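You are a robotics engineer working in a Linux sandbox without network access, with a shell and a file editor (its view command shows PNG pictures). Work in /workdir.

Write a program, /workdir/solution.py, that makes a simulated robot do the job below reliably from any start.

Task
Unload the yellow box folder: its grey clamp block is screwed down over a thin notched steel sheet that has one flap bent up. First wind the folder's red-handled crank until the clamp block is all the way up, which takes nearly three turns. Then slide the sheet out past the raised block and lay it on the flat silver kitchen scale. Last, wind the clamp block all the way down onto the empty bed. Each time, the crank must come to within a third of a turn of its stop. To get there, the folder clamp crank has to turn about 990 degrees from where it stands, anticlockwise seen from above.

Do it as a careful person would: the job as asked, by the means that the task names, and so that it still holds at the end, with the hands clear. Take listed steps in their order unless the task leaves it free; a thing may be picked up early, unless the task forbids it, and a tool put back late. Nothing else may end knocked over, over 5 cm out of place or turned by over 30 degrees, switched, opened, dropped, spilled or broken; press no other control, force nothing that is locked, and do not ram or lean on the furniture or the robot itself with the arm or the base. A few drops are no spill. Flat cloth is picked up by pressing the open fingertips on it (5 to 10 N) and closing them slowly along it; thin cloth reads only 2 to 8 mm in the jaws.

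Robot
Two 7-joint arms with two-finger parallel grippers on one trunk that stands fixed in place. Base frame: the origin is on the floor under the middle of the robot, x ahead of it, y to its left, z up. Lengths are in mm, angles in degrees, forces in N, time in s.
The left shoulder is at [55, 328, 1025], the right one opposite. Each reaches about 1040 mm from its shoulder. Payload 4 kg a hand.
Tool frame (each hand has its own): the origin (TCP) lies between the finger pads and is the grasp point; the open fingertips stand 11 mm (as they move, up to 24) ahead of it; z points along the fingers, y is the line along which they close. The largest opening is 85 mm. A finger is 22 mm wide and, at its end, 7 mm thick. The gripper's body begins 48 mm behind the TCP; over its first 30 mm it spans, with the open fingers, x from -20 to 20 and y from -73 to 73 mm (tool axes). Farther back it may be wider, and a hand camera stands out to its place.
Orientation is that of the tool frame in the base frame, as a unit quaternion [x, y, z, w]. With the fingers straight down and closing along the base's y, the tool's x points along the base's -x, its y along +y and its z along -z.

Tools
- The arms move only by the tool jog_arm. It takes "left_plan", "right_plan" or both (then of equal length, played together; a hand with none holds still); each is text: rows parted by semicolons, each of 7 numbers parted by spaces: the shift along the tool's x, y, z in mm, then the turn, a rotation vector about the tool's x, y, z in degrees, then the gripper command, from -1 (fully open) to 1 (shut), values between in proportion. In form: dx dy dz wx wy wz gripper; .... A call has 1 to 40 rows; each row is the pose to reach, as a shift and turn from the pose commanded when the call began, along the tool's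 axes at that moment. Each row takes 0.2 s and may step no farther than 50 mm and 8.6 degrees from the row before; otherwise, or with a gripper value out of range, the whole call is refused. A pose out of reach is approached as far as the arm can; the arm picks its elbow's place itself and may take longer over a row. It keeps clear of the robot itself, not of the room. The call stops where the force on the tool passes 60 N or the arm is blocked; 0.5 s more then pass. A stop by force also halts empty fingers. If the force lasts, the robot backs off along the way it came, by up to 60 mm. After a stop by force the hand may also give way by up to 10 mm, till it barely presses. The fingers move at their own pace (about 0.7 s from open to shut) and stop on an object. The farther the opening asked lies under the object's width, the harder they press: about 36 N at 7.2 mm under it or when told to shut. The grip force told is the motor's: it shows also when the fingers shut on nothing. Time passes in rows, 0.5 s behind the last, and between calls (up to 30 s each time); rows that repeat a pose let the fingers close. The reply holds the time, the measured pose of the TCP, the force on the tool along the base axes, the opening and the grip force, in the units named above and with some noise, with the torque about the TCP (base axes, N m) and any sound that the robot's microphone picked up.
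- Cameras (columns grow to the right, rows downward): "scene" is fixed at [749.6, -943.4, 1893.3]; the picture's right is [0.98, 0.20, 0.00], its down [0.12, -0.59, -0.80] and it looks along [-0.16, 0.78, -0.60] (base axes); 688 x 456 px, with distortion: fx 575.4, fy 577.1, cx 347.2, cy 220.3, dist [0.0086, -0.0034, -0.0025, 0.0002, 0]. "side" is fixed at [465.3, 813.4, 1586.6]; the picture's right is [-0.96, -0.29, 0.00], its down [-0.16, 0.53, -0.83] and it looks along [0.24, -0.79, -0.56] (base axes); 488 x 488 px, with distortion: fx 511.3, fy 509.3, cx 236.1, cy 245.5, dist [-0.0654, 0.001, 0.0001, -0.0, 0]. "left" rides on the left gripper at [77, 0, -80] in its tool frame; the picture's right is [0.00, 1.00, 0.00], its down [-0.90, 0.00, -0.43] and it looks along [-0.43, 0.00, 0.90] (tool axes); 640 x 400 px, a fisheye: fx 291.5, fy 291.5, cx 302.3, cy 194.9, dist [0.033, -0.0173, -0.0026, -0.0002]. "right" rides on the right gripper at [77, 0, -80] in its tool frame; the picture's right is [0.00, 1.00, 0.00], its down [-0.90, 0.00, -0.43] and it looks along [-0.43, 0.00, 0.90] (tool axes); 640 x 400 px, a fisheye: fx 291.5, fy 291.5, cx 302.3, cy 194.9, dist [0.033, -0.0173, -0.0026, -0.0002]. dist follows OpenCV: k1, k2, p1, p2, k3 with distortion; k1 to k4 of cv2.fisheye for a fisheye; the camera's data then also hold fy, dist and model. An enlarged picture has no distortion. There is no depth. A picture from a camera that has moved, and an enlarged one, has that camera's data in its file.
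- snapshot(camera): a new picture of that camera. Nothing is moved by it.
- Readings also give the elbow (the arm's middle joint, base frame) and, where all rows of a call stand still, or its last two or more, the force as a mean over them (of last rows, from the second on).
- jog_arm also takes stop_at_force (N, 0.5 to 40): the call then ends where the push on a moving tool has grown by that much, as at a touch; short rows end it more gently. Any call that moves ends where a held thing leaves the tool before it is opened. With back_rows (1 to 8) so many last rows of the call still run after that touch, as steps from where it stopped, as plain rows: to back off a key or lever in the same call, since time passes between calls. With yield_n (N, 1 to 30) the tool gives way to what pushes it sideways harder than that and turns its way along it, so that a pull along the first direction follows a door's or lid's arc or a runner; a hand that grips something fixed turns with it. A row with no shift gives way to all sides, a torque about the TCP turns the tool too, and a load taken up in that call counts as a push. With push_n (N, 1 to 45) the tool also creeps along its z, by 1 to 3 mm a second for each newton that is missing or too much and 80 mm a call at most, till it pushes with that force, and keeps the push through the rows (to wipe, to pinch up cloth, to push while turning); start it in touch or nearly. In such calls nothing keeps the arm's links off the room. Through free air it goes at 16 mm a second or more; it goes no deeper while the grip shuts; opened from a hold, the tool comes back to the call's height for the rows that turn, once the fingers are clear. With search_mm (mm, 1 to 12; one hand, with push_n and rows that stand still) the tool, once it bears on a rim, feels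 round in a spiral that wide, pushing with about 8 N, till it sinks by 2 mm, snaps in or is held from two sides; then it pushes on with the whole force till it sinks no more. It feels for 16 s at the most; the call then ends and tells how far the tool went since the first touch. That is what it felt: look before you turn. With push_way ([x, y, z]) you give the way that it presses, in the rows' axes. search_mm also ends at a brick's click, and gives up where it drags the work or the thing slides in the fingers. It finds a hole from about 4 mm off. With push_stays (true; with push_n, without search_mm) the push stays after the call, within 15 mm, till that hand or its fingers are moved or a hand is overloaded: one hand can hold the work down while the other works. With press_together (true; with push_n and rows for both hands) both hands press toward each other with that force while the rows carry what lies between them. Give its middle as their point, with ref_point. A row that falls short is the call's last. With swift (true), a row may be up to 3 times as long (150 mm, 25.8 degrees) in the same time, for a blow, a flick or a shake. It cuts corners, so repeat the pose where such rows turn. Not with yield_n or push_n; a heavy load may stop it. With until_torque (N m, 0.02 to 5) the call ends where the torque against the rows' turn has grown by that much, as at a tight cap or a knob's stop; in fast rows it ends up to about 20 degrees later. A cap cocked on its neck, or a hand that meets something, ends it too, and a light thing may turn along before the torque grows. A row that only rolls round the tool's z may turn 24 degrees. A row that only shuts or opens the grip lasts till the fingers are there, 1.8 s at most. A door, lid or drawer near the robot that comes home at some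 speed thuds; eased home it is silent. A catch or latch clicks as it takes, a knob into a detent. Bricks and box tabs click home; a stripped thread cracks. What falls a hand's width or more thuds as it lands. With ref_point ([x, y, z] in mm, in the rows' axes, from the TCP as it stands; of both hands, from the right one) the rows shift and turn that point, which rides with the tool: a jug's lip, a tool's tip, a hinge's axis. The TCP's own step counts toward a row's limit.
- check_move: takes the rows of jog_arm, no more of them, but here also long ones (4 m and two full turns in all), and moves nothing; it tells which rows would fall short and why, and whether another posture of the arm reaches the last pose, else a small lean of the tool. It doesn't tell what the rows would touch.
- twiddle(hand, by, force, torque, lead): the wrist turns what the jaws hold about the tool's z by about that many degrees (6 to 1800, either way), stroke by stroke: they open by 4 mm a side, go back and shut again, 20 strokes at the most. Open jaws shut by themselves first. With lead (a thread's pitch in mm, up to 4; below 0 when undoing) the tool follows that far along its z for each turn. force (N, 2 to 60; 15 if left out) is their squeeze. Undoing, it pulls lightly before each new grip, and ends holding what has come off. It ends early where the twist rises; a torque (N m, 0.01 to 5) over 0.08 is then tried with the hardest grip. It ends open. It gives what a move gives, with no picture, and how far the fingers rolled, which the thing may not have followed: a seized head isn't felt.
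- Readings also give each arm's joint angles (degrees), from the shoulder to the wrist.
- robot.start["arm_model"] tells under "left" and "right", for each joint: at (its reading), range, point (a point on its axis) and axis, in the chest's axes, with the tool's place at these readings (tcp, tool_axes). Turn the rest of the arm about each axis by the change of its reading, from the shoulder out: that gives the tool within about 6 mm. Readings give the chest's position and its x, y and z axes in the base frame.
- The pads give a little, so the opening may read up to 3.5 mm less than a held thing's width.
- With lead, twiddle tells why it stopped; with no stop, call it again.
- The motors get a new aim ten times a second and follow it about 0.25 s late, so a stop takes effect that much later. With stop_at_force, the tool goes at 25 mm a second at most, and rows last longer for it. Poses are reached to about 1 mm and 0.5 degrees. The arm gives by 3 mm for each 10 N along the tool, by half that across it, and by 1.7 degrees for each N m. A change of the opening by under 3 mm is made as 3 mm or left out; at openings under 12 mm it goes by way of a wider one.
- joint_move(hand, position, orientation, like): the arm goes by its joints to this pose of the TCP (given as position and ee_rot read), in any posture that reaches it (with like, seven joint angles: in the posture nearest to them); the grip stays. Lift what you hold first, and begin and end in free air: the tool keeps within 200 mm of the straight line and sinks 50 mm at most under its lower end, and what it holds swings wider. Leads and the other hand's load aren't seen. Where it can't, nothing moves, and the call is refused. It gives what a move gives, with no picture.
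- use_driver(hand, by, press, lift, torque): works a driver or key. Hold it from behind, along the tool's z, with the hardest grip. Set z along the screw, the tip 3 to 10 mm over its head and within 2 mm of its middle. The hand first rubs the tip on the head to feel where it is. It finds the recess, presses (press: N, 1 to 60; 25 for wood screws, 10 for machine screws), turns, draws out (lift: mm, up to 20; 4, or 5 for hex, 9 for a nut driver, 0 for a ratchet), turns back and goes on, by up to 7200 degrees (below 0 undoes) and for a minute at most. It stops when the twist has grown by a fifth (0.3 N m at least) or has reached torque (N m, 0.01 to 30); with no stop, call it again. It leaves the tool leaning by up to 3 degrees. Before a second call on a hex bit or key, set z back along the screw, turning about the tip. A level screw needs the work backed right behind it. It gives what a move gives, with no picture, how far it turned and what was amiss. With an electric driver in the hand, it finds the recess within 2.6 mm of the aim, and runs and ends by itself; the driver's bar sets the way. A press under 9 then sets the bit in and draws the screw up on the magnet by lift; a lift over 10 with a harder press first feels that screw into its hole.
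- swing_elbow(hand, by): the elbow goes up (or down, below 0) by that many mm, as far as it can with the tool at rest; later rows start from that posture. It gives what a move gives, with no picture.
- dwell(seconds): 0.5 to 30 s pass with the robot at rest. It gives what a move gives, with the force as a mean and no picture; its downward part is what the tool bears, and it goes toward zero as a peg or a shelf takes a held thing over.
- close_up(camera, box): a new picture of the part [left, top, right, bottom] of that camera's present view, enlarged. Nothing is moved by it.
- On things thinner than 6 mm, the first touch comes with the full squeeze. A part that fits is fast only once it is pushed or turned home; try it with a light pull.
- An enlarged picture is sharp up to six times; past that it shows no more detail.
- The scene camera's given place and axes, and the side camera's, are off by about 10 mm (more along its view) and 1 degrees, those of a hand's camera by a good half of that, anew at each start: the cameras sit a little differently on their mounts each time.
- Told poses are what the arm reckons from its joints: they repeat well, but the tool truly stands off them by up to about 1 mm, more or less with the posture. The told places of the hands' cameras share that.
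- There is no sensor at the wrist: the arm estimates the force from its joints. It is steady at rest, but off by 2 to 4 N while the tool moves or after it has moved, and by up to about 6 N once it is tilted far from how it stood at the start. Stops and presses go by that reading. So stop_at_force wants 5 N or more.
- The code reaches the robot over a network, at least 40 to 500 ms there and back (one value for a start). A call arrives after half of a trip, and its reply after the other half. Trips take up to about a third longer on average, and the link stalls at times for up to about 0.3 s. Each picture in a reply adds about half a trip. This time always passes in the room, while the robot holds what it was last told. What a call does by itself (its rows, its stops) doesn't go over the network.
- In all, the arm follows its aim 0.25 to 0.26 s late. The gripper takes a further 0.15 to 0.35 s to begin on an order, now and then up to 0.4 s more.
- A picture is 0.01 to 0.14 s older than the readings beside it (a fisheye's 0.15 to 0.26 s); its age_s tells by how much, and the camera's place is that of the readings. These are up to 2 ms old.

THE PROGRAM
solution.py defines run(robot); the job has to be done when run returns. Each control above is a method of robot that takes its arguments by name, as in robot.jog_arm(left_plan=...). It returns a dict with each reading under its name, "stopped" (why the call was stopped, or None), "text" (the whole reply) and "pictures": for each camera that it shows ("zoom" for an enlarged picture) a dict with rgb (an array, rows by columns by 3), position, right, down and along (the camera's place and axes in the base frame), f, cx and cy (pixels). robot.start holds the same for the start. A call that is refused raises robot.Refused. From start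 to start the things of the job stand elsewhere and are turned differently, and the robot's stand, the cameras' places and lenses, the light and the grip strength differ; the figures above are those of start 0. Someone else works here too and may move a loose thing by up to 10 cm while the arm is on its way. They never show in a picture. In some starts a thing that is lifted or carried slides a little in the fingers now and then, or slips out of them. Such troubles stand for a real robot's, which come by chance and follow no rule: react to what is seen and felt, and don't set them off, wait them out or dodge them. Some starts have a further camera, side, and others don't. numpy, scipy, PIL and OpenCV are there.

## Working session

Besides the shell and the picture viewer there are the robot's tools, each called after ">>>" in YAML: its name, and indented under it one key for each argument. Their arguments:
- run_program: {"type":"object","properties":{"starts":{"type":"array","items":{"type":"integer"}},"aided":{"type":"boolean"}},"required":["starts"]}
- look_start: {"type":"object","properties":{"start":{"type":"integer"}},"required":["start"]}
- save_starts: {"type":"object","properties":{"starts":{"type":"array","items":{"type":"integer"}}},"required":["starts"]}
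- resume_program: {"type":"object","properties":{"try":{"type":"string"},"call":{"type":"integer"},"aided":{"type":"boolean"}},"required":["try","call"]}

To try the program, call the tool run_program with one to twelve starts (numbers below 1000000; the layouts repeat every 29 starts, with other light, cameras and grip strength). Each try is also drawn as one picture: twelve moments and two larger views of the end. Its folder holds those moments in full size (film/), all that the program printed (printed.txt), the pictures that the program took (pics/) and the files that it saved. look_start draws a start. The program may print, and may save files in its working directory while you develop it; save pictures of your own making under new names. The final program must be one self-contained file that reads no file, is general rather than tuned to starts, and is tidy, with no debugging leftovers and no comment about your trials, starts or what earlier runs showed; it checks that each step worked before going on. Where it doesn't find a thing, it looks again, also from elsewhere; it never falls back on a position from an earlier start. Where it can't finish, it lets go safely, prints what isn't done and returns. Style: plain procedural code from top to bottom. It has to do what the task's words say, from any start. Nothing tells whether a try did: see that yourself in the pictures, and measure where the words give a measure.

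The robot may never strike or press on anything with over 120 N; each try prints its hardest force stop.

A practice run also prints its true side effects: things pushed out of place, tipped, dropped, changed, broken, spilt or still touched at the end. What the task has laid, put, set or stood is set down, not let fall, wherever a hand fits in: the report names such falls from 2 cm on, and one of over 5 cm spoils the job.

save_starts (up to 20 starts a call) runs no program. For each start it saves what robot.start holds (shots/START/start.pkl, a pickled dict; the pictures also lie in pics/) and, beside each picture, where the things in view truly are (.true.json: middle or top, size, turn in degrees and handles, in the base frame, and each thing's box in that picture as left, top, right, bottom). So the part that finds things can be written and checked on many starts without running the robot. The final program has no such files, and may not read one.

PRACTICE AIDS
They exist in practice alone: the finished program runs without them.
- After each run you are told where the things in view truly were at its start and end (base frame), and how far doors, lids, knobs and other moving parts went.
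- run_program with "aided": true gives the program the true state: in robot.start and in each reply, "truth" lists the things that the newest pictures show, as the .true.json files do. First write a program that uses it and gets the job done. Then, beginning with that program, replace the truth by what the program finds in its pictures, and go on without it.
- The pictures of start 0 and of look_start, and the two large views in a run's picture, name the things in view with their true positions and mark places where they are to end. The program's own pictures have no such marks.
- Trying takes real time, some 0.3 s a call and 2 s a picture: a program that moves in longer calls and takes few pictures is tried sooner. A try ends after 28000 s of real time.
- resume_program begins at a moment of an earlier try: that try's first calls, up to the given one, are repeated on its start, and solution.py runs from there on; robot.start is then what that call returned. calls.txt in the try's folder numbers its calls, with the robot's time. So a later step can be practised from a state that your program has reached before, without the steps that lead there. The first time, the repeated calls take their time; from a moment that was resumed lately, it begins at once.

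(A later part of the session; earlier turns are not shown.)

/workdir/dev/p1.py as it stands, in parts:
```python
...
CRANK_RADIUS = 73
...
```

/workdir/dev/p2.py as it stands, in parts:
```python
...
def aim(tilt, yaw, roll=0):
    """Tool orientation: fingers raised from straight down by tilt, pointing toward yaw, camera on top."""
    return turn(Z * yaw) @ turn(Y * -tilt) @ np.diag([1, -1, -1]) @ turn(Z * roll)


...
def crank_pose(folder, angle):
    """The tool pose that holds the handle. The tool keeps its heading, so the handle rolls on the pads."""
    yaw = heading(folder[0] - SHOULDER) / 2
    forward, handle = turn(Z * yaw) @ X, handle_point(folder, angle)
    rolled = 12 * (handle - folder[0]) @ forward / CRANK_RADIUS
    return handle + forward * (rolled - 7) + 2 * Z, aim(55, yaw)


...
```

```bash
cd /workdir && sed -i 's/return handle + forward \* (rolled - 7) + 2 \* Z/return handle + forward * (rolled - 0) + 2 * Z/' dev/p2.py && cat dev/p1.py dev/p2.py dev/hook.py > solution.py && cat > dev/cr.py <<'E'
import sys,re,glob,numpy as np
for d in sorted(glob.glob('runs/%s_start*'%sys.argv[1]),key=lambda s:int(s.split('start')[1])):
    L=open(d+'/log.txt').read().split('\n'); m=re.search(r'sheet\[(\d+)\.\d, (\d+)\.',L[0]); px,py=int(m[1])+52,int(m[2])
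    out=[]
    for l in L:
        m=re.search(r'p(\[.*?\]) F(\[.*?\]) w([\d.]+)/([\d.]+).* now([\d.]+)',l)
        if m and 10<float(m[3])<35 and float(m[4])>10:
            p=np.array(eval(m[1])); a=np.radians(float(m[5])-90); h=np.array([px+73*np.cos(a),py+73*np.sin(a)])
            yaw=np.arctan2(py-328,px-55)/2; f=np.array([np.cos(yaw),np.sin(yaw)])
            out.append('%.0f:%+.0f/F%.0f/w%s'%(np.degrees(a)%360,(h-p[:2])@f,np.linalg.norm(eval(m[2])),m[3]))
    print(d[5:],' '.join(out))
E
python dev/cr.py 012
```

```text
012_start0 359:-2/F3/w23.1 85:+12/F9/w23.1 169:+27/F14/w22.4 245:+14/F5/w22.8 330:-2/F7/w23.1 61:+9/F6/w23.1 151:+24/F12/w22.8 233:+16/F3/w23.1 320:+2/F11/w23.1 48:+6/F12/w23.1 138:+22/F12/w22.8 243:+14/F5/w22.8 270:+8/F3/w23.1 270:+10/F4/w23.1 188:+23/F5/w22.8 96:+7/F10/w23.1 6:-4/F14/w23.6 273:+11/F9/w23.1 189:+25/F6/w22.8 110:+14/F3/w23.1 24:-1/F11/w23.1 293:+8/F11/w23.1 205:+24/F9/w22.8 118:+15/F4/w22.8 29:+1/F7/w23.1 320:+4/F9/w23.1
012_start1 360:-4/F5/w23.2 87:+11/F10/w23.2 169:+22/F10/w22.8 263:+3/F13/w23.2 354:-7/F18/w23.2 88:+11/F11/w23.2 170:+23/F8/w22.8 264:+4/F11/w23.2 355:-6/F15/w23.2 86:+12/F11/w23.2 171:+21/F13/w22.8 220:+12/F7/w22.8 270:+2/F9/w23.2 270:+7/F3/w23.2 187:+21/F9/w22.8 96:+6/F6/w22.8 5:-7/F8/w23.2 273:+8/F7/w22.8 187:+23/F10/w22.8 95:+6/F8/w22.8 6:-8/F8/w23.2 274:+7/F7/w22.8 187:+22/F11/w22.8 96:+5/F7/w22.8 6:-10/F11/w23.2 316:-3/F7/w23.6
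012_start2 360:-1/F4/w23.1 84:+16/F9/w23.1 182:+33/F23/w16.1 210:+19/F4/w23.1 296:+2/F11/w23.1 25:+3/F11/w23.1 115:+21/F11/w22.9 217:+17/F4/w22.9 305:+1/F9/w23.1 33:+6/F9/w23.1 122:+23/F9/w23.1 210:+19/F5/w23.1 221:+17/F11/w22.9 270:+7/F5/w23.1 270:+6/F6/w22.9 184:+22/F9/w22.9 95:+10/F8/w22.9 10:-6/F11/w23.1 275:+11/F8/w23.1 186:+26/F13/w22.4 121:+16/F4/w23.1 33:+0/F8/w23.1 304:+6/F11/w23.1 214:+23/F11/w22.9 119:+16/F4/w23.1 32:+0/F7/w23.1 321:+3/F11/w23.1 270:+14/F7/w22.9
012_start7 0:-5/F3/w23.2 86:+8/F10/w22.7 173:+21/F8/w22.7 265:+5/F10/w22.7 352:-8/F12/w23.2 86:+8/F9/w22.7 173:+22/F8/w22.7 266:+6/F11/w22.7 353:-7/F12/w23.2 87:+9/F9/w22.7 173:+21/F13/w22.7 220:+12/F8/w22.7 270:+2/F6/w23.2 270:+7/F2/w23.2 187:+21/F10/w22.7 94:+5/F7/w22.7 8:-8/F10/w23.2 273:+8/F9/w22.7 187:+21/F9/w22.7 93:+5/F9/w22.7 8:-8/F9/w23.2 272:+6/F9/w22.7 187:+19/F10/w22.7 94:+5/F8/w22.7 8:-9/F10/w23.2 317:-2/F7/w23.2
012_start11 0:-5/F2/w23.2 87:+9/F10/w23.2 171:+22/F12/w22.8 266:+5/F10/w23.2 352:-8/F13/w23.2 88:+7/F11/w23.2 171:+22/F11/w22.8 266:+5/F10/w23.2 352:-7/F14/w23.2 88:+9/F9/w23.2 172:+20/F15/w22.8 220:+12/F8/w22.8 270:+2/F4/w23.2 270:+8/F4/w23.2 188:+22/F6/w22.8 94:+6/F9/w22.8 6:-7/F13/w23.2 271:+6/F10/w23.2 187:+21/F5/w22.8 94:+5/F10/w22.8 6:-8/F13/w23.2 272:+5/F10/w22.8 187:+19/F5/w22.8 95:+3/F8/w22.8 5:-9/F14/w23.2 316:-2/F6/w23.6
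012_start194 359:-5/F3/w23.2 86:+12/F5/w22.8 178:+19/F5/w22.8 267:+3/F5/w22.8 356:-5/F10/w23.6 86:+13/F7/w22.8 178:+19/F2/w22.8 267:+4/F4/w22.8 356:-6/F10/w23.2 87:+11/F8/w22.8 177:+19/F4/w22.8 221:+12/F5/w22.8 270:+2/F2/w22.8 270:+5/F4/w22.8 184:+20/F8/w22.8 94:+7/F5/w22.8 3:-7/F8/w23.2 271:+5/F8/w22.8 184:+20/F8/w22.8 93:+7/F4/w22.8 3:-8/F7/w23.2 272:+5/F7/w22.8 184:+21/F5/w22.8 93:+7/F5/w22.8 3:-7/F4/w23.2 317:-3/F7/w23.2
012_start256 360:-3/F4/w23.6 85:+12/F11/w23.1 172:+27/F17/w21.9 240:+13/F4/w22.8 326:-3/F5/w23.1 56:+7/F9/w23.1 143:+22/F9/w22.8 241:+13/F1/w22.8 328:-2/F6/w23.1 57:+7/F8/w22.8 145:+22/F6/w22.8 241:+13/F2/w22.8 270:+7/F4/w23.1 270:+7/F2/w23.1 185:+22/F9/w22.8 94:+8/F4/w22.8 8:-7/F9/w23.1 273:+9/F9/w22.8 185:+23/F4/w22.8 93:+9/F5/w22.8 7:-6/F8/w23.1 274:+9/F9/w22.8 185:+23/F7/w22.8 94:+9/F5/w22.8 8:-6/F10/w23.1 320:+2/F10/w23.1 270:+12/F5/w22.8
012_start349 0:-5/F1/w23.0 85:+11/F9/w23.0 170:+22/F13/w22.6 264:+3/F10/w23.0 352:-8/F19/w23.0 87:+10/F7/w23.0 170:+23/F13/w22.6 265:+4/F9/w23.0 351:-7/F18/w23.0 86:+12/F9/w23.0 171:+21/F16/w22.6 220:+11/F8/w22.6 270:+1/F4/w22.6 270:+7/F1/w22.6 186:+22/F7/w22.6 94:+6/F8/w22.6 5:-8/F12/w23.0 272:+7/F9/w22.6 186:+22/F6/w22.6 94:+6/F7/w22.6 6:-9/F11/w23.0 272:+6/F9/w22.6 187:+21/F7/w22.6 95:+4/F7/w22.6 5:-9/F13/w23.0 317:-3/F8/w23.8
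```

>>> run_program:
  starts: [0,2,256,7]
  aided: true

```text
start 0: the program ran to its end; ended at 195 s after 81 calls; force stops 0; side effects: none; picture: runs/013_start0/film.png
truly, at the start (base frame, mm): folder clamp crank middle [769.0, 330.0, 1141.0], turned to 90.0 degrees (shut 0.0, open 1080.0); notched steel blank middle [680.0, 330.0, 961.0], turned 90.0 degrees; kitchen scale middle [710.0, -130.0, 869.0], turned 0.0 degrees; long flap middle [602.0, 330.0, 961.0], turned to 0.0 degrees (shut 0.0, open 90.0); folder apron lever middle [590.0, 330.0, 942.0], turned to -0.0 degrees (shut 0.0, open 93.0); end flap middle [680.0, 420.0, 984.0], turned to 90.0 degrees (shut 0.0, open 90.0); end flap middle [680.0, 217.0, 961.0], turned to 1.0 degrees (shut 0.0, open 90.0); folder clamp finger middle [728.0, 330.0, 989.0], slid to 2.0 (shut 0.0, open 24.0); long flap middle [759.0, 330.0, 962.0], turned to 3.2 degrees (shut 0.0, open 90.0)
truly, at the end (base frame, mm): folder clamp crank middle [732.0, 293.0, 1139.0], turned to 0.1 degrees (shut 0.0, open 1080.0); notched steel blank middle [689.0, -120.0, 879.0], turned 56.0 degrees; kitchen scale middle [710.0, -130.0, 869.0], turned 0.0 degrees; end flap middle [625.0, -214.0, 879.0], turned to 1.0 degrees (shut 0.0, open 90.0); folder apron lever middle [590.0, 330.0, 942.0], turned to -0.0 degrees (shut 0.0, open 93.0); folder clamp finger middle [728.0, 330.0, 987.0], slid to 0.0 (shut 0.0, open 24.0); long flap middle [625.0, -76.0, 878.0], turned to -0.0 degrees (shut 0.0, open 90.0)
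truly, parts that move: folder clamp crank turns from 0 (shut) to 1080 (open) degrees: 90 at the start, 0 to 1079.9 on the way, 0.1 at the end; long flap turns from 0 (shut) to 90 (open) degrees: 0 at the start, 0 to 0 on the way, 0 at the end; folder apron lever turns from 0 (shut) to 93 (open) degrees: -0 at the start, -0 to -0 on the way, -0 at the end; end flap turns from 0 (shut) to 90 (open) degrees: 90 at the start, 90 to 90 on the way, 90 at the end; end flap turns from 0 (shut) to 90 (open) degrees: 1 at the start, 1 to 1 on the way, 1 at the end; folder clamp finger slides from 0 (shut) to 24 (open) mm: 2 at the start, -0 to 24 on the way, 0 at the end; long flap turns from 0 (shut) to 90 (open) degrees: 3.2 at the start, 3.2 to 3.2 on the way, 3.2 at the end; long flap turns from 0 (shut) to 90 (open) degrees: 0 at the start, 0 to 0 on the way, -0 at the end
Done: the sheet lies on the scale and the clamp block is down on the empty bed.

start 2: the program ran to its end; ended at 184 s after 81 calls; force stops 0; side effects: none; picture: runs/013_start2/film.png
truly, at the start (base frame, mm): folder clamp crank middle [719.0, 180.0, 1141.0], turned to 90.0 degrees (shut 0.0, open 1080.0); notched steel blank middle [630.0, 180.0, 961.0], turned 90.0 degrees; kitchen scale middle [660.0, -280.0, 869.0], turned 0.0 degrees; long flap middle [552.0, 180.0, 961.0], turned to 0.0 degrees (shut 0.0, open 90.0); folder apron lever middle [540.0, 180.0, 942.0], turned to -0.0 degrees (shut 0.0, open 93.0); end flap middle [630.0, 270.0, 984.0], turned to 90.0 degrees (shut 0.0, open 90.0); folder clamp finger middle [678.0, 180.0, 989.0], slid to 2.0 (shut 0.0, open 24.0); long flap middle [709.0, 180.0, 962.0], turned to 3.2 degrees (shut 0.0, open 90.0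); end flap middle [630.0, 67.0, 961.0], turned to 1.0 degrees (shut 0.0, open 90.0); kitchen scale tare button middle [715.0, -366.0, 879.0], slid to -0.0 (shut 0.0, open 2.0)
truly, at the end (base frame, mm): folder clamp crank middle [682.0, 143.0, 1139.0], turned to 0.1 degrees (shut 0.0, open 1080.0); notched steel blank middle [642.0, -267.0, 878.0], turned 56.0 degrees; kitchen scale middle [660.0, -280.0, 869.0], turned 0.0 degrees; end flap middle [579.0, -362.0, 879.0], turned to 1.0 degrees (shut 0.0, open 90.0); long flap middle [577.0, -224.0, 878.0], turned to -0.0 degrees (shut 0.0, open 90.0); folder apron lever middle [540.0, 180.0, 942.0], turned to -0.0 degrees (shut 0.0, open 93.0); folder clamp finger middle [678.0, 180.0, 987.0], slid to 0.0 (shut 0.0, open 24.0); end flap middle [693.0, -193.0, 902.0], turned to 89.8 degrees (shut 0.0, open 90.0); long flap middle [707.0, -311.0, 880.0], turned to 3.2 degrees (shut 0.0, open 90.0); kitchen scale tare button middle [715.0, -366.0, 879.0], slid to -0.0 (shut 0.0, open 2.0)
truly, parts that move: folder clamp crank turns from 0 (shut) to 1080 (open) degrees: 90 at the start, 0 to 1080 on the way, 0.1 at the end; long flap turns from 0 (shut) to 90 (open) degrees: 0 at the start, 0 to 0 on the way, -0 at the end; folder apron lever turns from 0 (shut) to 93 (open) degrees: -0 at the start, -0 to -0 on the way, -0 at the end; end flap turns from 0 (shut) to 90 (open) degrees: 90 at the start, 90 to 90 on the way, 90 at the end; folder clamp finger slides from 0 (shut) to 24 (open) mm: 2 at the start, -0 to 24 on the way, 0 at the end; long flap turns from 0 (shut) to 90 (open) degrees: 3.2 at the start, 3.2 to 3.2 on the way, 3.2 at the end; end flap turns from 0 (shut) to 90 (open) degrees: 1 at the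 start, 1 to 1 on the way, 1 at the end; kitchen scale tare button slides from 0 (shut) to 2 (open) mm: -0 at the start, -0 to -0 on the way, -0 at the end
Done: the sheet lies on the scale and the clamp block is down on the empty bed.

start 256: the program ran to its end; ended at 207 s after 81 calls; force stops 0; side effects: none; picture: runs/013_start256/film.png
truly, at the start (base frame, mm): folder clamp crank middle [769.0, 230.0, 1141.0], turned to 90.0 degrees (shut 0.0, open 1080.0); notched steel blank middle [680.0, 230.0, 961.0], turned 90.0 degrees; kitchen scale middle [710.0, -230.0, 869.0], turned 0.0 degrees; long flap middle [602.0, 230.0, 961.0], turned to 0.0 degrees (shut 0.0, open 90.0); folder apron lever middle [590.0, 230.0, 942.0], turned to -0.0 degrees (shut 0.0, open 93.0); end flap middle [680.0, 320.0, 984.0], turned to 90.0 degrees (shut 0.0, open 90.0); folder clamp finger middle [728.0, 230.0, 989.0], slid to 2.0 (shut 0.0, open 24.0); end flap middle [680.0, 117.0, 961.0], turned to 1.0 degrees (shut 0.0, open 90.0); long flap middle [759.0, 230.0, 962.0], turned to 3.2 degrees (shut 0.0, open 90.0)
truly, at the end (base frame, mm): folder clamp crank middle [732.0, 193.0, 1139.0], turned to -0.0 degrees (shut 0.0, open 1080.0); notched steel blank middle [689.0, -221.0, 878.0], turned 55.0 degrees; kitchen scale middle [710.0, -230.0, 869.0], turned 0.0 degrees; end flap middle [623.0, -314.0, 879.0], turned to 1.0 degrees (shut 0.0, open 90.0); long flap middle [625.0, -176.0, 878.0], turned to -0.0 degrees (shut 0.0, open 90.0); folder apron lever middle [590.0, 230.0, 942.0], turned to -0.0 degrees (shut 0.0, open 93.0); folder clamp finger middle [728.0, 230.0, 987.0], slid to -0.0 (shut 0.0, open 24.0)
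truly, parts that move: folder clamp crank turns from 0 (shut) to 1080 (open) degrees: 90 at the start, -0 to 1080 on the way, -0 at the end; long flap turns from 0 (shut) to 90 (open) degrees: 0 at the start, 0 to 0 on the way, -0 at the end; folder apron lever turns from 0 (shut) to 93 (open) degrees: -0 at the start, -0 to -0 on the way, -0 at the end; end flap turns from 0 (shut) to 90 (open) degrees: 90 at the start, 90 to 90 on the way, 90 at the end; folder clamp finger slides from 0 (shut) to 24 (open) mm: 2 at the start, -0 to 24 on the way, -0 at the end; end flap turns from 0 (shut) to 90 (open) degrees: 1 at the start, 1 to 1 on the way, 1 at the end; long flap turns from 0 (shut) to 90 (open) degrees: 3.2 at the start, 3.2 to 3.2 on the way, 3.2 at the end; end flap turns from 0 (shut) to 90 (open) degrees: 90 at the start, 1 to 90 on the way, 1 at the end
Done: the sheet lies on the scale and the clamp block is down on the empty bed.

start 7: the program ran to its end; ended at 210 s after 89 calls; force stops 0; side effects: none; picture: runs/013_start7/film.png
truly, at the start (base frame, mm): folder clamp crank middle [719.0, 330.0, 1141.0], turned to 90.0 degrees (shut 0.0, open 1080.0); notched steel blank middle [630.0, 330.0, 961.0], turned 90.0 degrees; kitchen scale middle [660.0, -130.0, 869.0], turned 0.0 degrees; long flap middle [552.0, 330.0, 961.0], turned to 0.0 degrees (shut 0.0, open 90.0); folder apron lever middle [540.0, 330.0, 942.0], turned to -0.0 degrees (shut 0.0, open 93.0); end flap middle [630.0, 420.0, 984.0], turned to 90.0 degrees (shut 0.0, open 90.0); end flap middle [630.0, 217.0, 961.0], turned to 1.0 degrees (shut 0.0, open 90.0); folder clamp finger middle [678.0, 330.0, 989.0], slid to 2.0 (shut 0.0, open 24.0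); long flap middle [709.0, 330.0, 962.0], turned to 3.2 degrees (shut 0.0, open 90.0); batch card middle [610.0, -590.0, 860.0], turned -90.0 degrees; kitchen scale tare button middle [715.0, -216.0, 879.0], slid to -0.0 (shut 0.0, open 2.0)
truly, at the end (base frame, mm): folder clamp crank middle [682.0, 293.0, 1139.0], turned to 0.0 degrees (shut 0.0, open 1080.0); notched steel blank middle [643.0, -120.0, 878.0], turned 55.0 degrees; kitchen scale middle [660.0, -130.0, 869.0], turned 0.0 degrees; end flap middle [578.0, -213.0, 879.0], turned to 1.0 degrees (shut 0.0, open 90.0); folder apron lever middle [540.0, 330.0, 942.0], turned to -0.0 degrees (shut 0.0, open 93.0); folder clamp finger middle [678.0, 330.0, 987.0], slid to -0.0 (shut 0.0, open 24.0); long flap middle [579.0, -75.0, 878.0], turned to -0.0 degrees (shut 0.0, open 90.0); batch card middle [610.0, -590.0, 860.0], turned -90.0 degrees; kitchen scale tare button middle [715.0, -216.0, 879.0], slid to -0.0 (shut 0.0, open 2.0)
truly, parts that move: folder clamp crank turns from 0 (shut) to 1080 (open) degrees: 90 at the start, -0 to 1080 on the way, 0 at the end; long flap turns from 0 (shut) to 90 (open) degrees: 0 at the start, 0 to 0 on the way, -0 at the end; folder apron lever turns from 0 (shut) to 93 (open) degrees: -0 at the start, -0 to -0 on the way, -0 at the end; end flap turns from 0 (shut) to 90 (open) degrees: 90 at the start, 90 to 90 on the way, 90 at the end; end flap turns from 0 (shut) to 90 (open) degrees: 1 at the start, 1 to 1 on the way, 1 at the end; folder clamp finger slides from 0 (shut) to 24 (open) mm: 2 at the start, -0 to 24 on the way, -0 at the end; long flap turns from 0 (shut) to 90 (open) degrees: 3.2 at the start, 3.2 to 3.2 on the way, 3.2 at the end; kitchen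 scale tare button slides from 0 (shut) to 2 (open) mm: -0 at the start, -0 to -0 on the way, -0 at the end
Done: the sheet lies on the scale and the clamp block is down on the empty bed.
```

```bash
cd /workdir && python dev/cr.py 013; python dev/sm.py 013; grep -n -A14 'now1080' runs/013_start7/log.txt | tail -60 | cut -c1-250 | tail -45
```

```text
013_start0 359:-9/F3/w23.1 86:+3/F10/w23.1 172:+17/F10/w22.8 265:+0/F9/w23.1 351:-13/F11/w23.6 87:+2/F9/w23.1 172:+17/F12/w22.8 264:+0/F10/w23.1 351:-14/F11/w24.0 88:+1/F9/w23.1 172:+16/F10/w22.8 220:+10/F10/w23.1 270:-0/F6/w23.1 270:+3/F5/w23.1 189:+16/F5/w22.8 95:-0/F8/w23.1 7:-13/F15/w23.6 269:-2/F8/w23.1 187:+13/F10/w22.8 94:+1/F9/w23.1 6:-12/F14/w23.6 270:+0/F10/w23.1 187:+15/F9/w22.8 95:-0/F6/w23.1 6:-13/F14/w23.6 316:-8/F8/w23.1 270:+1/F5/w23.1
013_start2 360:-10/F4/w23.1 87:+4/F8/w23.1 172:+15/F13/w22.9 265:-3/F8/w23.1 352:-16/F22/w24.4 89:+1/F9/w23.1 172:+15/F10/w22.9 265:-3/F7/w23.5 354:-17/F20/w25.3 89:+1/F9/w23.1 172:+15/F14/w23.1 221:+7/F9/w22.9 270:-4/F6/w23.1 270:-0/F6/w23.1 186:+15/F7/w22.9 95:-1/F7/w23.1 7:-16/F15/w24.9 268:-6/F10/w23.1 183:+10/F16/w22.9 95:-1/F7/w23.1 6:-18/F19/w25.3 268:-5/F9/w23.1 181:+10/F20/w22.9 95:-2/F7/w23.1 8:-19/F17/w26.0 312:-14/F14/w23.5 270:-8/F6/w23.1
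013_start7 359:-11/F2/w23.2 89:-2/F9/w23.2 173:+13/F6/w22.7 264:-2/F9/w23.2 352:-19/F21/w24.9 89:-1/F8/w23.2 172:+14/F8/w22.7 264:-1/F11/w23.2 354:-17/F18/w24.9 91:-2/F7/w23.2 173:+12/F9/w22.7 220:+5/F8/w23.2 270:-5/F3/w23.2 270:+0/F2/w23.2 188:+14/F10/w22.7 96:-3/F10/w23.2 5:-20/F22/w25.5 264:-28/F1/w21.6 264:+2/F4/w23.2 184:+16/F12/w22.7 88:-3/F7/w23.2 358:-16/F15/w24.4 260:-5/F8/w23.2 180:+10/F12/w23.2 88:-3/F7/w23.2 359:-18/F20/w25.2 301:-25/F15/w22.7
013_start256 0:-12/F6/w23.1 89:+1/F9/w23.1 171:+15/F8/w22.8 265:-3/F5/w23.6 353:-15/F18/w24.0 90:-1/F7/w23.1 171:+13/F10/w22.8 265:-3/F6/w23.6 353:-14/F15/w24.0 90:-1/F7/w23.1 171:+14/F8/w22.8 220:+6/F6/w22.8 270:-4/F3/w23.1 270:+1/F0/w23.1 185:+14/F5/w22.8 92:-1/F4/w23.1 5:-15/F12/w24.0 269:-3/F10/w23.1 184:+11/F10/w22.8 94:-2/F4/w23.1 4:-17/F15/w24.8 269:-4/F10/w23.1 184:+11/F10/w22.8 92:-1/F6/w23.1 4:-15/F10/w23.6 316:-10/F7/w23.1
013_start0 Done calls 66 maxq [119 148 134 175 175] maxF 15 folder ['P([729.3, 329.3, 961.6] [0.0, 0.0, -0.1])'] crank ['-0.49', '990.3', '990.32', '-89.33'] loose ['P([688.7, -119.9, 877.8] [-0.8, 0.6, -34.9])']
013_start2 Done calls 66 maxq [166 144 140 114 127] maxF 22 folder ['P([680.5, 179.5, 960.3] [0.0, 0.0, 0.0])'] crank ['-0.48', '989.95', '990.13', '-89.49'] loose ['P([641.6, -268.1, 875.1] [-1.6, -0.3, -34.4])']
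013_start7 Done calls 73 maxq [153 175 140 112 118] maxF 22 folder ['P([681.0, 329.7, 960.6] [0.0, 0.0, 0.0])'] crank ['-0.5', '990.36', '990.57', '623.99', '-89.39'] loose ['P([643.5, -119.6, 877.9] [-0.9, 0.3, -35.3])']
      67 jog_a t157 p[701.7, 258.8, 1204.5] F[0.7, 0.7, 0.3] w21.6/29.2 q[43, 13, 42, 90, -10, 25, 2] ey268 stopped in row 10 (left hand): the held thing left the tool; the commanded pose is now the measured one  now713.8 sheet[643.0, -120.0, 878.0] y55.0 t0
013_start256 Done calls 66 maxq [105 145 136 134 163] maxF 18 folder ['P([731.3, 229.0, 958.9] [0.0, 0.0, -0.0])'] crank ['-0.0', '989.42', '989.27', '-90.11'] loose ['P([688.8, -221.0, 875.4] [-0.3, 0.6, -35.8])']
114:63 jog_a t145 p[681.9, 257.0, 1213.4] F[-1.2, 0.2, 1.0] w23.2/38.9 q[16, 9, 6, 90, 18, 28, -22] ey317   now1080.0 sheet[643.0, -120.0, 878.0] y55.0 t0
115-64 jog_a t148 p[595.3, 319.7, 1211.6] F[-3.0, -9.6, -0.2] w22.7/38.5 q[15, -4, 13, 104, 2, 25, -1] ey343   now998.4 sheet[643.0, -120.0, 878.0] y55.0 t0
116-65 jog_a t151 p[677.2, 402.3, 1209.8] F[-9.7, 1.1, 0.7] w23.2/38.1 q[11, 9, 28, 92, -33, 30, 36] ey323   now906.2 sheet[643.0, -120.0, 878.0] y55.0 t0
117-66 jog_a t154 p[774.8, 336.6, 1207.1] F[20.6, 8.3, -0.2] w25.5/30.8 q[19, 22, 30, 77, -28, 31, 22] ey285   now815.4 sheet[643.0, -120.0, 878.0] y55.0 t0
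118-67 jog_a t157 p[701.7, 258.8, 1204.5] F[0.7, 0.7, 0.3] w21.6/29.2 q[43, 13, 42, 90, -10, 25, 2] ey268 stopped in row 10 (left hand): the held thing left the tool; the commanded pose is now the measured one  now713.8 sheet[643.0, -120.0, 878.0] y5
119-68 jog_a t158 p[701.7, 258.8, 1204.5] F[0.8, -0.7, 0.2] w55.2/0.0 q[43, 13, 42, 90, -10, 25, 2] ey268   now713.8 sheet[643.0, -120.0, 878.0] y55.0 t0
120-69 jog_a t160 p[627.6, 259.2, 1256.3] F[0.2, -0.6, 0.2] w55.2/0.0 q[59, 0, 47, 93, 17, 34, -20] ey332   now713.8 sheet[643.0, -120.0, 878.0] y55.0 t0
121-## crank_stroke -> (646.93, False)
122-70 jog_a t162 p[480.9, 329.1, 1341.0] F[-1.0, -0.6, 0.5] w85.1/0.0 q[56, -24, 26, 92, 37, 61, -30] ey472   now713.8 sheet[643.0, -120.0, 878.0] y55.0 t0
123-71 joint t164 p[480.9, 329.6, 1340.7] F[0.2, -0.7, 1.1] w85.1/0.0 q[21, -19, 11, 91, 14, 54, -11] ey385   now713.8 sheet[643.0, -120.0, 878.0] y55.0 t0
124-72 snapshot now713.8 sheet[643.0, -120.0, 878.0] y55.0 t0
125--- view 14
126-## spot_handle -> 623.99
127-73 jog_a t166 p[606.5, 256.5, 1251.2] F[0.1, -0.9, 0.3] w55.2/0.2 q[19, -2, 5, 95, 20, 35, -25] ey339   now713.8 sheet[643.0, -120.0, 878.0] y55.0 t0
128-74 jog_a t170 p[672.3, 257.2, 1205.2] F[-0.4, -1.3, 1.6] w55.2/0.2 q[17, 8, 7, 93, 18, 26, -23] ey319   now713.8 sheet[643.0, -120.0, 878.0] y55.0 t0
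```

```bash
cd /workdir && python - <<'E'
s=open('dev/p2.py').read()
s=s.replace("""    rolled = 12 * (handle - folder[0]) @ forward / CRANK_RADIUS
    return handle + forward * (rolled - 0) + 2 * Z, aim(55, yaw)""","""    rolled = np.clip(12 * (handle - folder[0]) @ forward / CRANK_RADIUS, -8, 8)
    return handle + forward * (rolled - 4) + 2 * Z, aim(55, yaw)""")
open('dev/p2.py','w').write(s)
E
cat dev/p1.py dev/p2.py dev/hook.py > solution.py
```

```text
(no output)
```

>>> run_program:
  starts: [0,2,7,3]
  aided: true

```text
start 0: the program ran to its end; ended at 194 s after 81 calls; force stops 0; side effects: none; picture: runs/014_start0/film.png
truly, at the start (base frame, mm): folder clamp crank middle [769.0, 330.0, 1141.0], turned to 90.0 degrees (shut 0.0, open 1080.0); notched steel blank middle [680.0, 330.0, 961.0], turned 90.0 degrees; kitchen scale middle [710.0, -130.0, 869.0], turned 0.0 degrees; long flap middle [602.0, 330.0, 961.0], turned to 0.0 degrees (shut 0.0, open 90.0); folder apron lever middle [590.0, 330.0, 942.0], turned to -0.0 degrees (shut 0.0, open 93.0); end flap middle [680.0, 420.0, 984.0], turned to 90.0 degrees (shut 0.0, open 90.0); end flap middle [680.0, 217.0, 961.0], turned to 1.0 degrees (shut 0.0, open 90.0); folder clamp finger middle [728.0, 330.0, 989.0], slid to 2.0 (shut 0.0, open 24.0); long flap middle [759.0, 330.0, 962.0], turned to 3.2 degrees (shut 0.0, open 90.0)
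truly, at the end (base frame, mm): folder clamp crank middle [732.0, 293.0, 1139.0], turned to -0.0 degrees (shut 0.0, open 1080.0); notched steel blank middle [691.0, -117.0, 878.0], turned 56.0 degrees; kitchen scale middle [710.0, -130.0, 869.0], turned 0.0 degrees; end flap middle [627.0, -210.0, 879.0], turned to 1.0 degrees (shut 0.0, open 90.0); folder apron lever middle [590.0, 330.0, 942.0], turned to -0.0 degrees (shut 0.0, open 93.0); folder clamp finger middle [728.0, 330.0, 987.0], slid to -0.0 (shut 0.0, open 24.0); long flap middle [626.0, -72.0, 878.0], turned to -0.0 degrees (shut 0.0, open 90.0)
truly, parts that move: folder clamp crank turns from 0 (shut) to 1080 (open) degrees: 90 at the start, -0 to 1080 on the way, -0 at the end; long flap turns from 0 (shut) to 90 (open) degrees: 0 at the start, 0 to 0 on the way, -0 at the end; folder apron lever turns from 0 (shut) to 93 (open) degrees: -0 at the start, -0 to -0 on the way, -0 at the end; end flap turns from 0 (shut) to 90 (open) degrees: 90 at the start, 90 to 90 on the way, 90 at the end; end flap turns from 0 (shut) to 90 (open) degrees: 1 at the start, 1 to 1 on the way, 1 at the end; folder clamp finger slides from 0 (shut) to 24 (open) mm: 2 at the start, -0 to 24 on the way, -0 at the end; long flap turns from 0 (shut) to 90 (open) degrees: 3.2 at the start, 3.2 to 3.2 on the way, 3.2 at the end; long flap turns from 0 (shut) to 90 (open) degrees: 0 at the start, 0 to 0 on the way, -0 at the end
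Done: the sheet lies on the scale and the clamp block is down on the empty bed.

start 2: the program ran to its end; ended at 185 s after 81 calls; force stops 0; side effects: none; picture: runs/014_start2/film.png
truly, at the start (base frame, mm): folder clamp crank middle [719.0, 180.0, 1141.0], turned to 90.0 degrees (shut 0.0, open 1080.0); notched steel blank middle [630.0, 180.0, 961.0], turned 90.0 degrees; kitchen scale middle [660.0, -280.0, 869.0], turned 0.0 degrees; long flap middle [552.0, 180.0, 961.0], turned to 0.0 degrees (shut 0.0, open 90.0); folder apron lever middle [540.0, 180.0, 942.0], turned to -0.0 degrees (shut 0.0, open 93.0); end flap middle [630.0, 270.0, 984.0], turned to 90.0 degrees (shut 0.0, open 90.0); folder clamp finger middle [678.0, 180.0, 989.0], slid to 2.0 (shut 0.0, open 24.0); long flap middle [709.0, 180.0, 962.0], turned to 3.2 degrees (shut 0.0, open 90.0); end flap middle [630.0, 67.0, 961.0], turned to 1.0 degrees (shut 0.0, open 90.0); kitchen scale tare button middle [715.0, -366.0, 879.0], slid to -0.0 (shut 0.0, open 2.0)
truly, at the end (base frame, mm): folder clamp crank middle [682.0, 143.0, 1139.0], turned to 0.2 degrees (shut 0.0, open 1080.0); notched steel blank middle [638.0, -270.0, 878.0], turned 56.0 degrees; kitchen scale middle [660.0, -280.0, 869.0], turned 0.0 degrees; end flap middle [574.0, -364.0, 879.0], turned to 1.0 degrees (shut 0.0, open 90.0); long flap middle [574.0, -226.0, 878.0], turned to -0.0 degrees (shut 0.0, open 90.0); folder apron lever middle [540.0, 180.0, 942.0], turned to -0.0 degrees (shut 0.0, open 93.0); folder clamp finger middle [678.0, 180.0, 987.0], slid to 0.0 (shut 0.0, open 24.0); end flap middle [689.0, -196.0, 902.0], turned to 89.8 degrees (shut 0.0, open 90.0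); long flap middle [703.0, -314.0, 880.0], turned to 3.2 degrees (shut 0.0, open 90.0); kitchen scale tare button middle [715.0, -366.0, 879.0], slid to -0.0 (shut 0.0, open 2.0)
truly, parts that move: folder clamp crank turns from 0 (shut) to 1080 (open) degrees: 90 at the start, 0 to 1080 on the way, 0.2 at the end; long flap turns from 0 (shut) to 90 (open) degrees: 0 at the start, 0 to 0 on the way, -0 at the end; folder apron lever turns from 0 (shut) to 93 (open) degrees: -0 at the start, -0 to -0 on the way, -0 at the end; end flap turns from 0 (shut) to 90 (open) degrees: 90 at the start, 90 to 90 on the way, 90 at the end; folder clamp finger slides from 0 (shut) to 24 (open) mm: 2 at the start, 0 to 24 on the way, 0 at the end; long flap turns from 0 (shut) to 90 (open) degrees: 3.2 at the start, 3.2 to 3.2 on the way, 3.2 at the end; end flap turns from 0 (shut) to 90 (open) degrees: 1 at the start, 1 to 1 on the way, 1 at the end; kitchen scale tare button slides from 0 (shut) to 2 (open) mm: -0 at the start, -0 to -0 on the way, -0 at the end
Done: the sheet lies on the scale and the clamp block is down on the empty bed.

start 7: the program ran to its end; ended at 195 s after 81 calls; force stops 0; side effects: none; picture: runs/014_start7/film.png
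truly, at the start (base frame, mm): folder clamp crank middle [719.0, 330.0, 1141.0], turned to 90.0 degrees (shut 0.0, open 1080.0); notched steel blank middle [630.0, 330.0, 961.0], turned 90.0 degrees; kitchen scale middle [660.0, -130.0, 869.0], turned 0.0 degrees; long flap middle [552.0, 330.0, 961.0], turned to 0.0 degrees (shut 0.0, open 90.0); folder apron lever middle [540.0, 330.0, 942.0], turned to -0.0 degrees (shut 0.0, open 93.0); end flap middle [630.0, 420.0, 984.0], turned to 90.0 degrees (shut 0.0, open 90.0); end flap middle [630.0, 217.0, 961.0], turned to 1.0 degrees (shut 0.0, open 90.0); folder clamp finger middle [678.0, 330.0, 989.0], slid to 2.0 (shut 0.0, open 24.0); long flap middle [709.0, 330.0, 962.0], turned to 3.2 degrees (shut 0.0, open 90.0); batch card middle [610.0, -590.0, 860.0], turned -90.0 degrees; kitchen scale tare button middle [715.0, -216.0, 879.0], slid to -0.0 (shut 0.0, open 2.0)
truly, at the end (base frame, mm): folder clamp crank middle [682.0, 293.0, 1139.0], turned to 0.2 degrees (shut 0.0, open 1080.0); notched steel blank middle [640.0, -120.0, 878.0], turned 55.0 degrees; kitchen scale middle [660.0, -130.0, 869.0], turned 0.0 degrees; end flap middle [575.0, -213.0, 879.0], turned to 1.0 degrees (shut 0.0, open 90.0); folder apron lever middle [540.0, 330.0, 942.0], turned to -0.0 degrees (shut 0.0, open 93.0); folder clamp finger middle [678.0, 330.0, 987.0], slid to 0.0 (shut 0.0, open 24.0); long flap middle [575.0, -75.0, 878.0], turned to -0.0 degrees (shut 0.0, open 90.0); batch card middle [610.0, -590.0, 860.0], turned -90.0 degrees; kitchen scale tare button middle [715.0, -216.0, 879.0], slid to -0.0 (shut 0.0, open 2.0); long flap middle [704.0, -165.0, 880.0], turned to 3.2 degrees (shut 0.0, open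 90.0)
truly, parts that move: folder clamp crank turns from 0 (shut) to 1080 (open) degrees: 90 at the start, 0 to 1080 on the way, 0.2 at the end; long flap turns from 0 (shut) to 90 (open) degrees: 0 at the start, 0 to 0 on the way, -0 at the end; folder apron lever turns from 0 (shut) to 93 (open) degrees: -0 at the start, -0 to -0 on the way, -0 at the end; end flap turns from 0 (shut) to 90 (open) degrees: 90 at the start, 90 to 90 on the way, 90 at the end; end flap turns from 0 (shut) to 90 (open) degrees: 1 at the start, 1 to 1 on the way, 1 at the end; folder clamp finger slides from 0 (shut) to 24 (open) mm: 2 at the start, -0 to 24 on the way, 0 at the end; long flap turns from 0 (shut) to 90 (open) degrees: 3.2 at the start, 3.2 to 3.2 on the way, 3.2 at the end; kitchen scale tare button slides from 0 (shut) to 2 (open) mm: -0 at the start, -0 to -0 on the way, -0 at the end
Done: the sheet lies on the scale and the clamp block is down on the empty bed.

start 3: the program ran to its end; ended at 204 s after 81 calls; force stops 0; side effects: none; picture: runs/014_start3/film.png
truly, at the start (base frame, mm): folder clamp crank middle [869.0, 130.0, 1141.0], turned to 90.0 degrees (shut 0.0, open 1080.0); notched steel blank middle [780.0, 130.0, 961.0], turned 90.0 degrees; kitchen scale middle [810.0, -330.0, 869.0], turned 0.0 degrees; folder apron lever middle [690.0, 130.0, 942.0], turned to -0.0 degrees (shut 0.0, open 93.0); long flap middle [702.0, 130.0, 961.0], turned to 0.0 degrees (shut 0.0, open 90.0); end flap middle [780.0, 220.0, 984.0], turned to 90.0 degrees (shut 0.0, open 90.0)
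truly, at the end (base frame, mm): folder clamp crank middle [832.0, 93.0, 1139.0], turned to 0.0 degrees (shut 0.0, open 1080.0); notched steel blank middle [792.0, -319.0, 879.0], turned 55.0 degrees; kitchen scale middle [810.0, -330.0, 869.0], turned 0.0 degrees; folder apron lever middle [690.0, 130.0, 942.0], turned to -0.0 degrees (shut 0.0, open 93.0); folder clamp finger middle [828.0, 130.0, 987.0], slid to -0.0 (shut 0.0, open 24.0); long flap middle [728.0, -273.0, 878.0], turned to -0.0 degrees (shut 0.0, open 90.0); end flap middle [726.0, -411.0, 879.0], turned to 1.0 degrees (shut 0.0, open 90.0)
truly, parts that move: folder clamp crank turns from 0 (shut) to 1080 (open) degrees: 90 at the start, -0 to 1080 on the way, 0 at the end; folder apron lever turns from 0 (shut) to 93 (open) degrees: -0 at the start, -0 to -0 on the way, -0 at the end; long flap turns from 0 (shut) to 90 (open) degrees: 0 at the start, 0 to 0 on the way, -0 at the end; end flap turns from 0 (shut) to 90 (open) degrees: 90 at the start, 1 to 90 on the way, 1 at the end; long flap turns from 0 (shut) to 90 (open) degrees: 0 at the start, 0 to 0 on the way, -0 at the end; end flap turns from 0 (shut) to 90 (open) degrees: 1 at the start, 1 to 1 on the way, 1 at the end; folder clamp finger slides from 0 (shut) to 24 (open) mm: 2 at the start, -0 to 24 on the way, -0 at the end; end flap turns from 0 (shut) to 90 (open) degrees: 90 at the start, 90 to 90 on the way, 90 at the end
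Done: the sheet lies on the scale and the clamp block is down on the empty bed.
```

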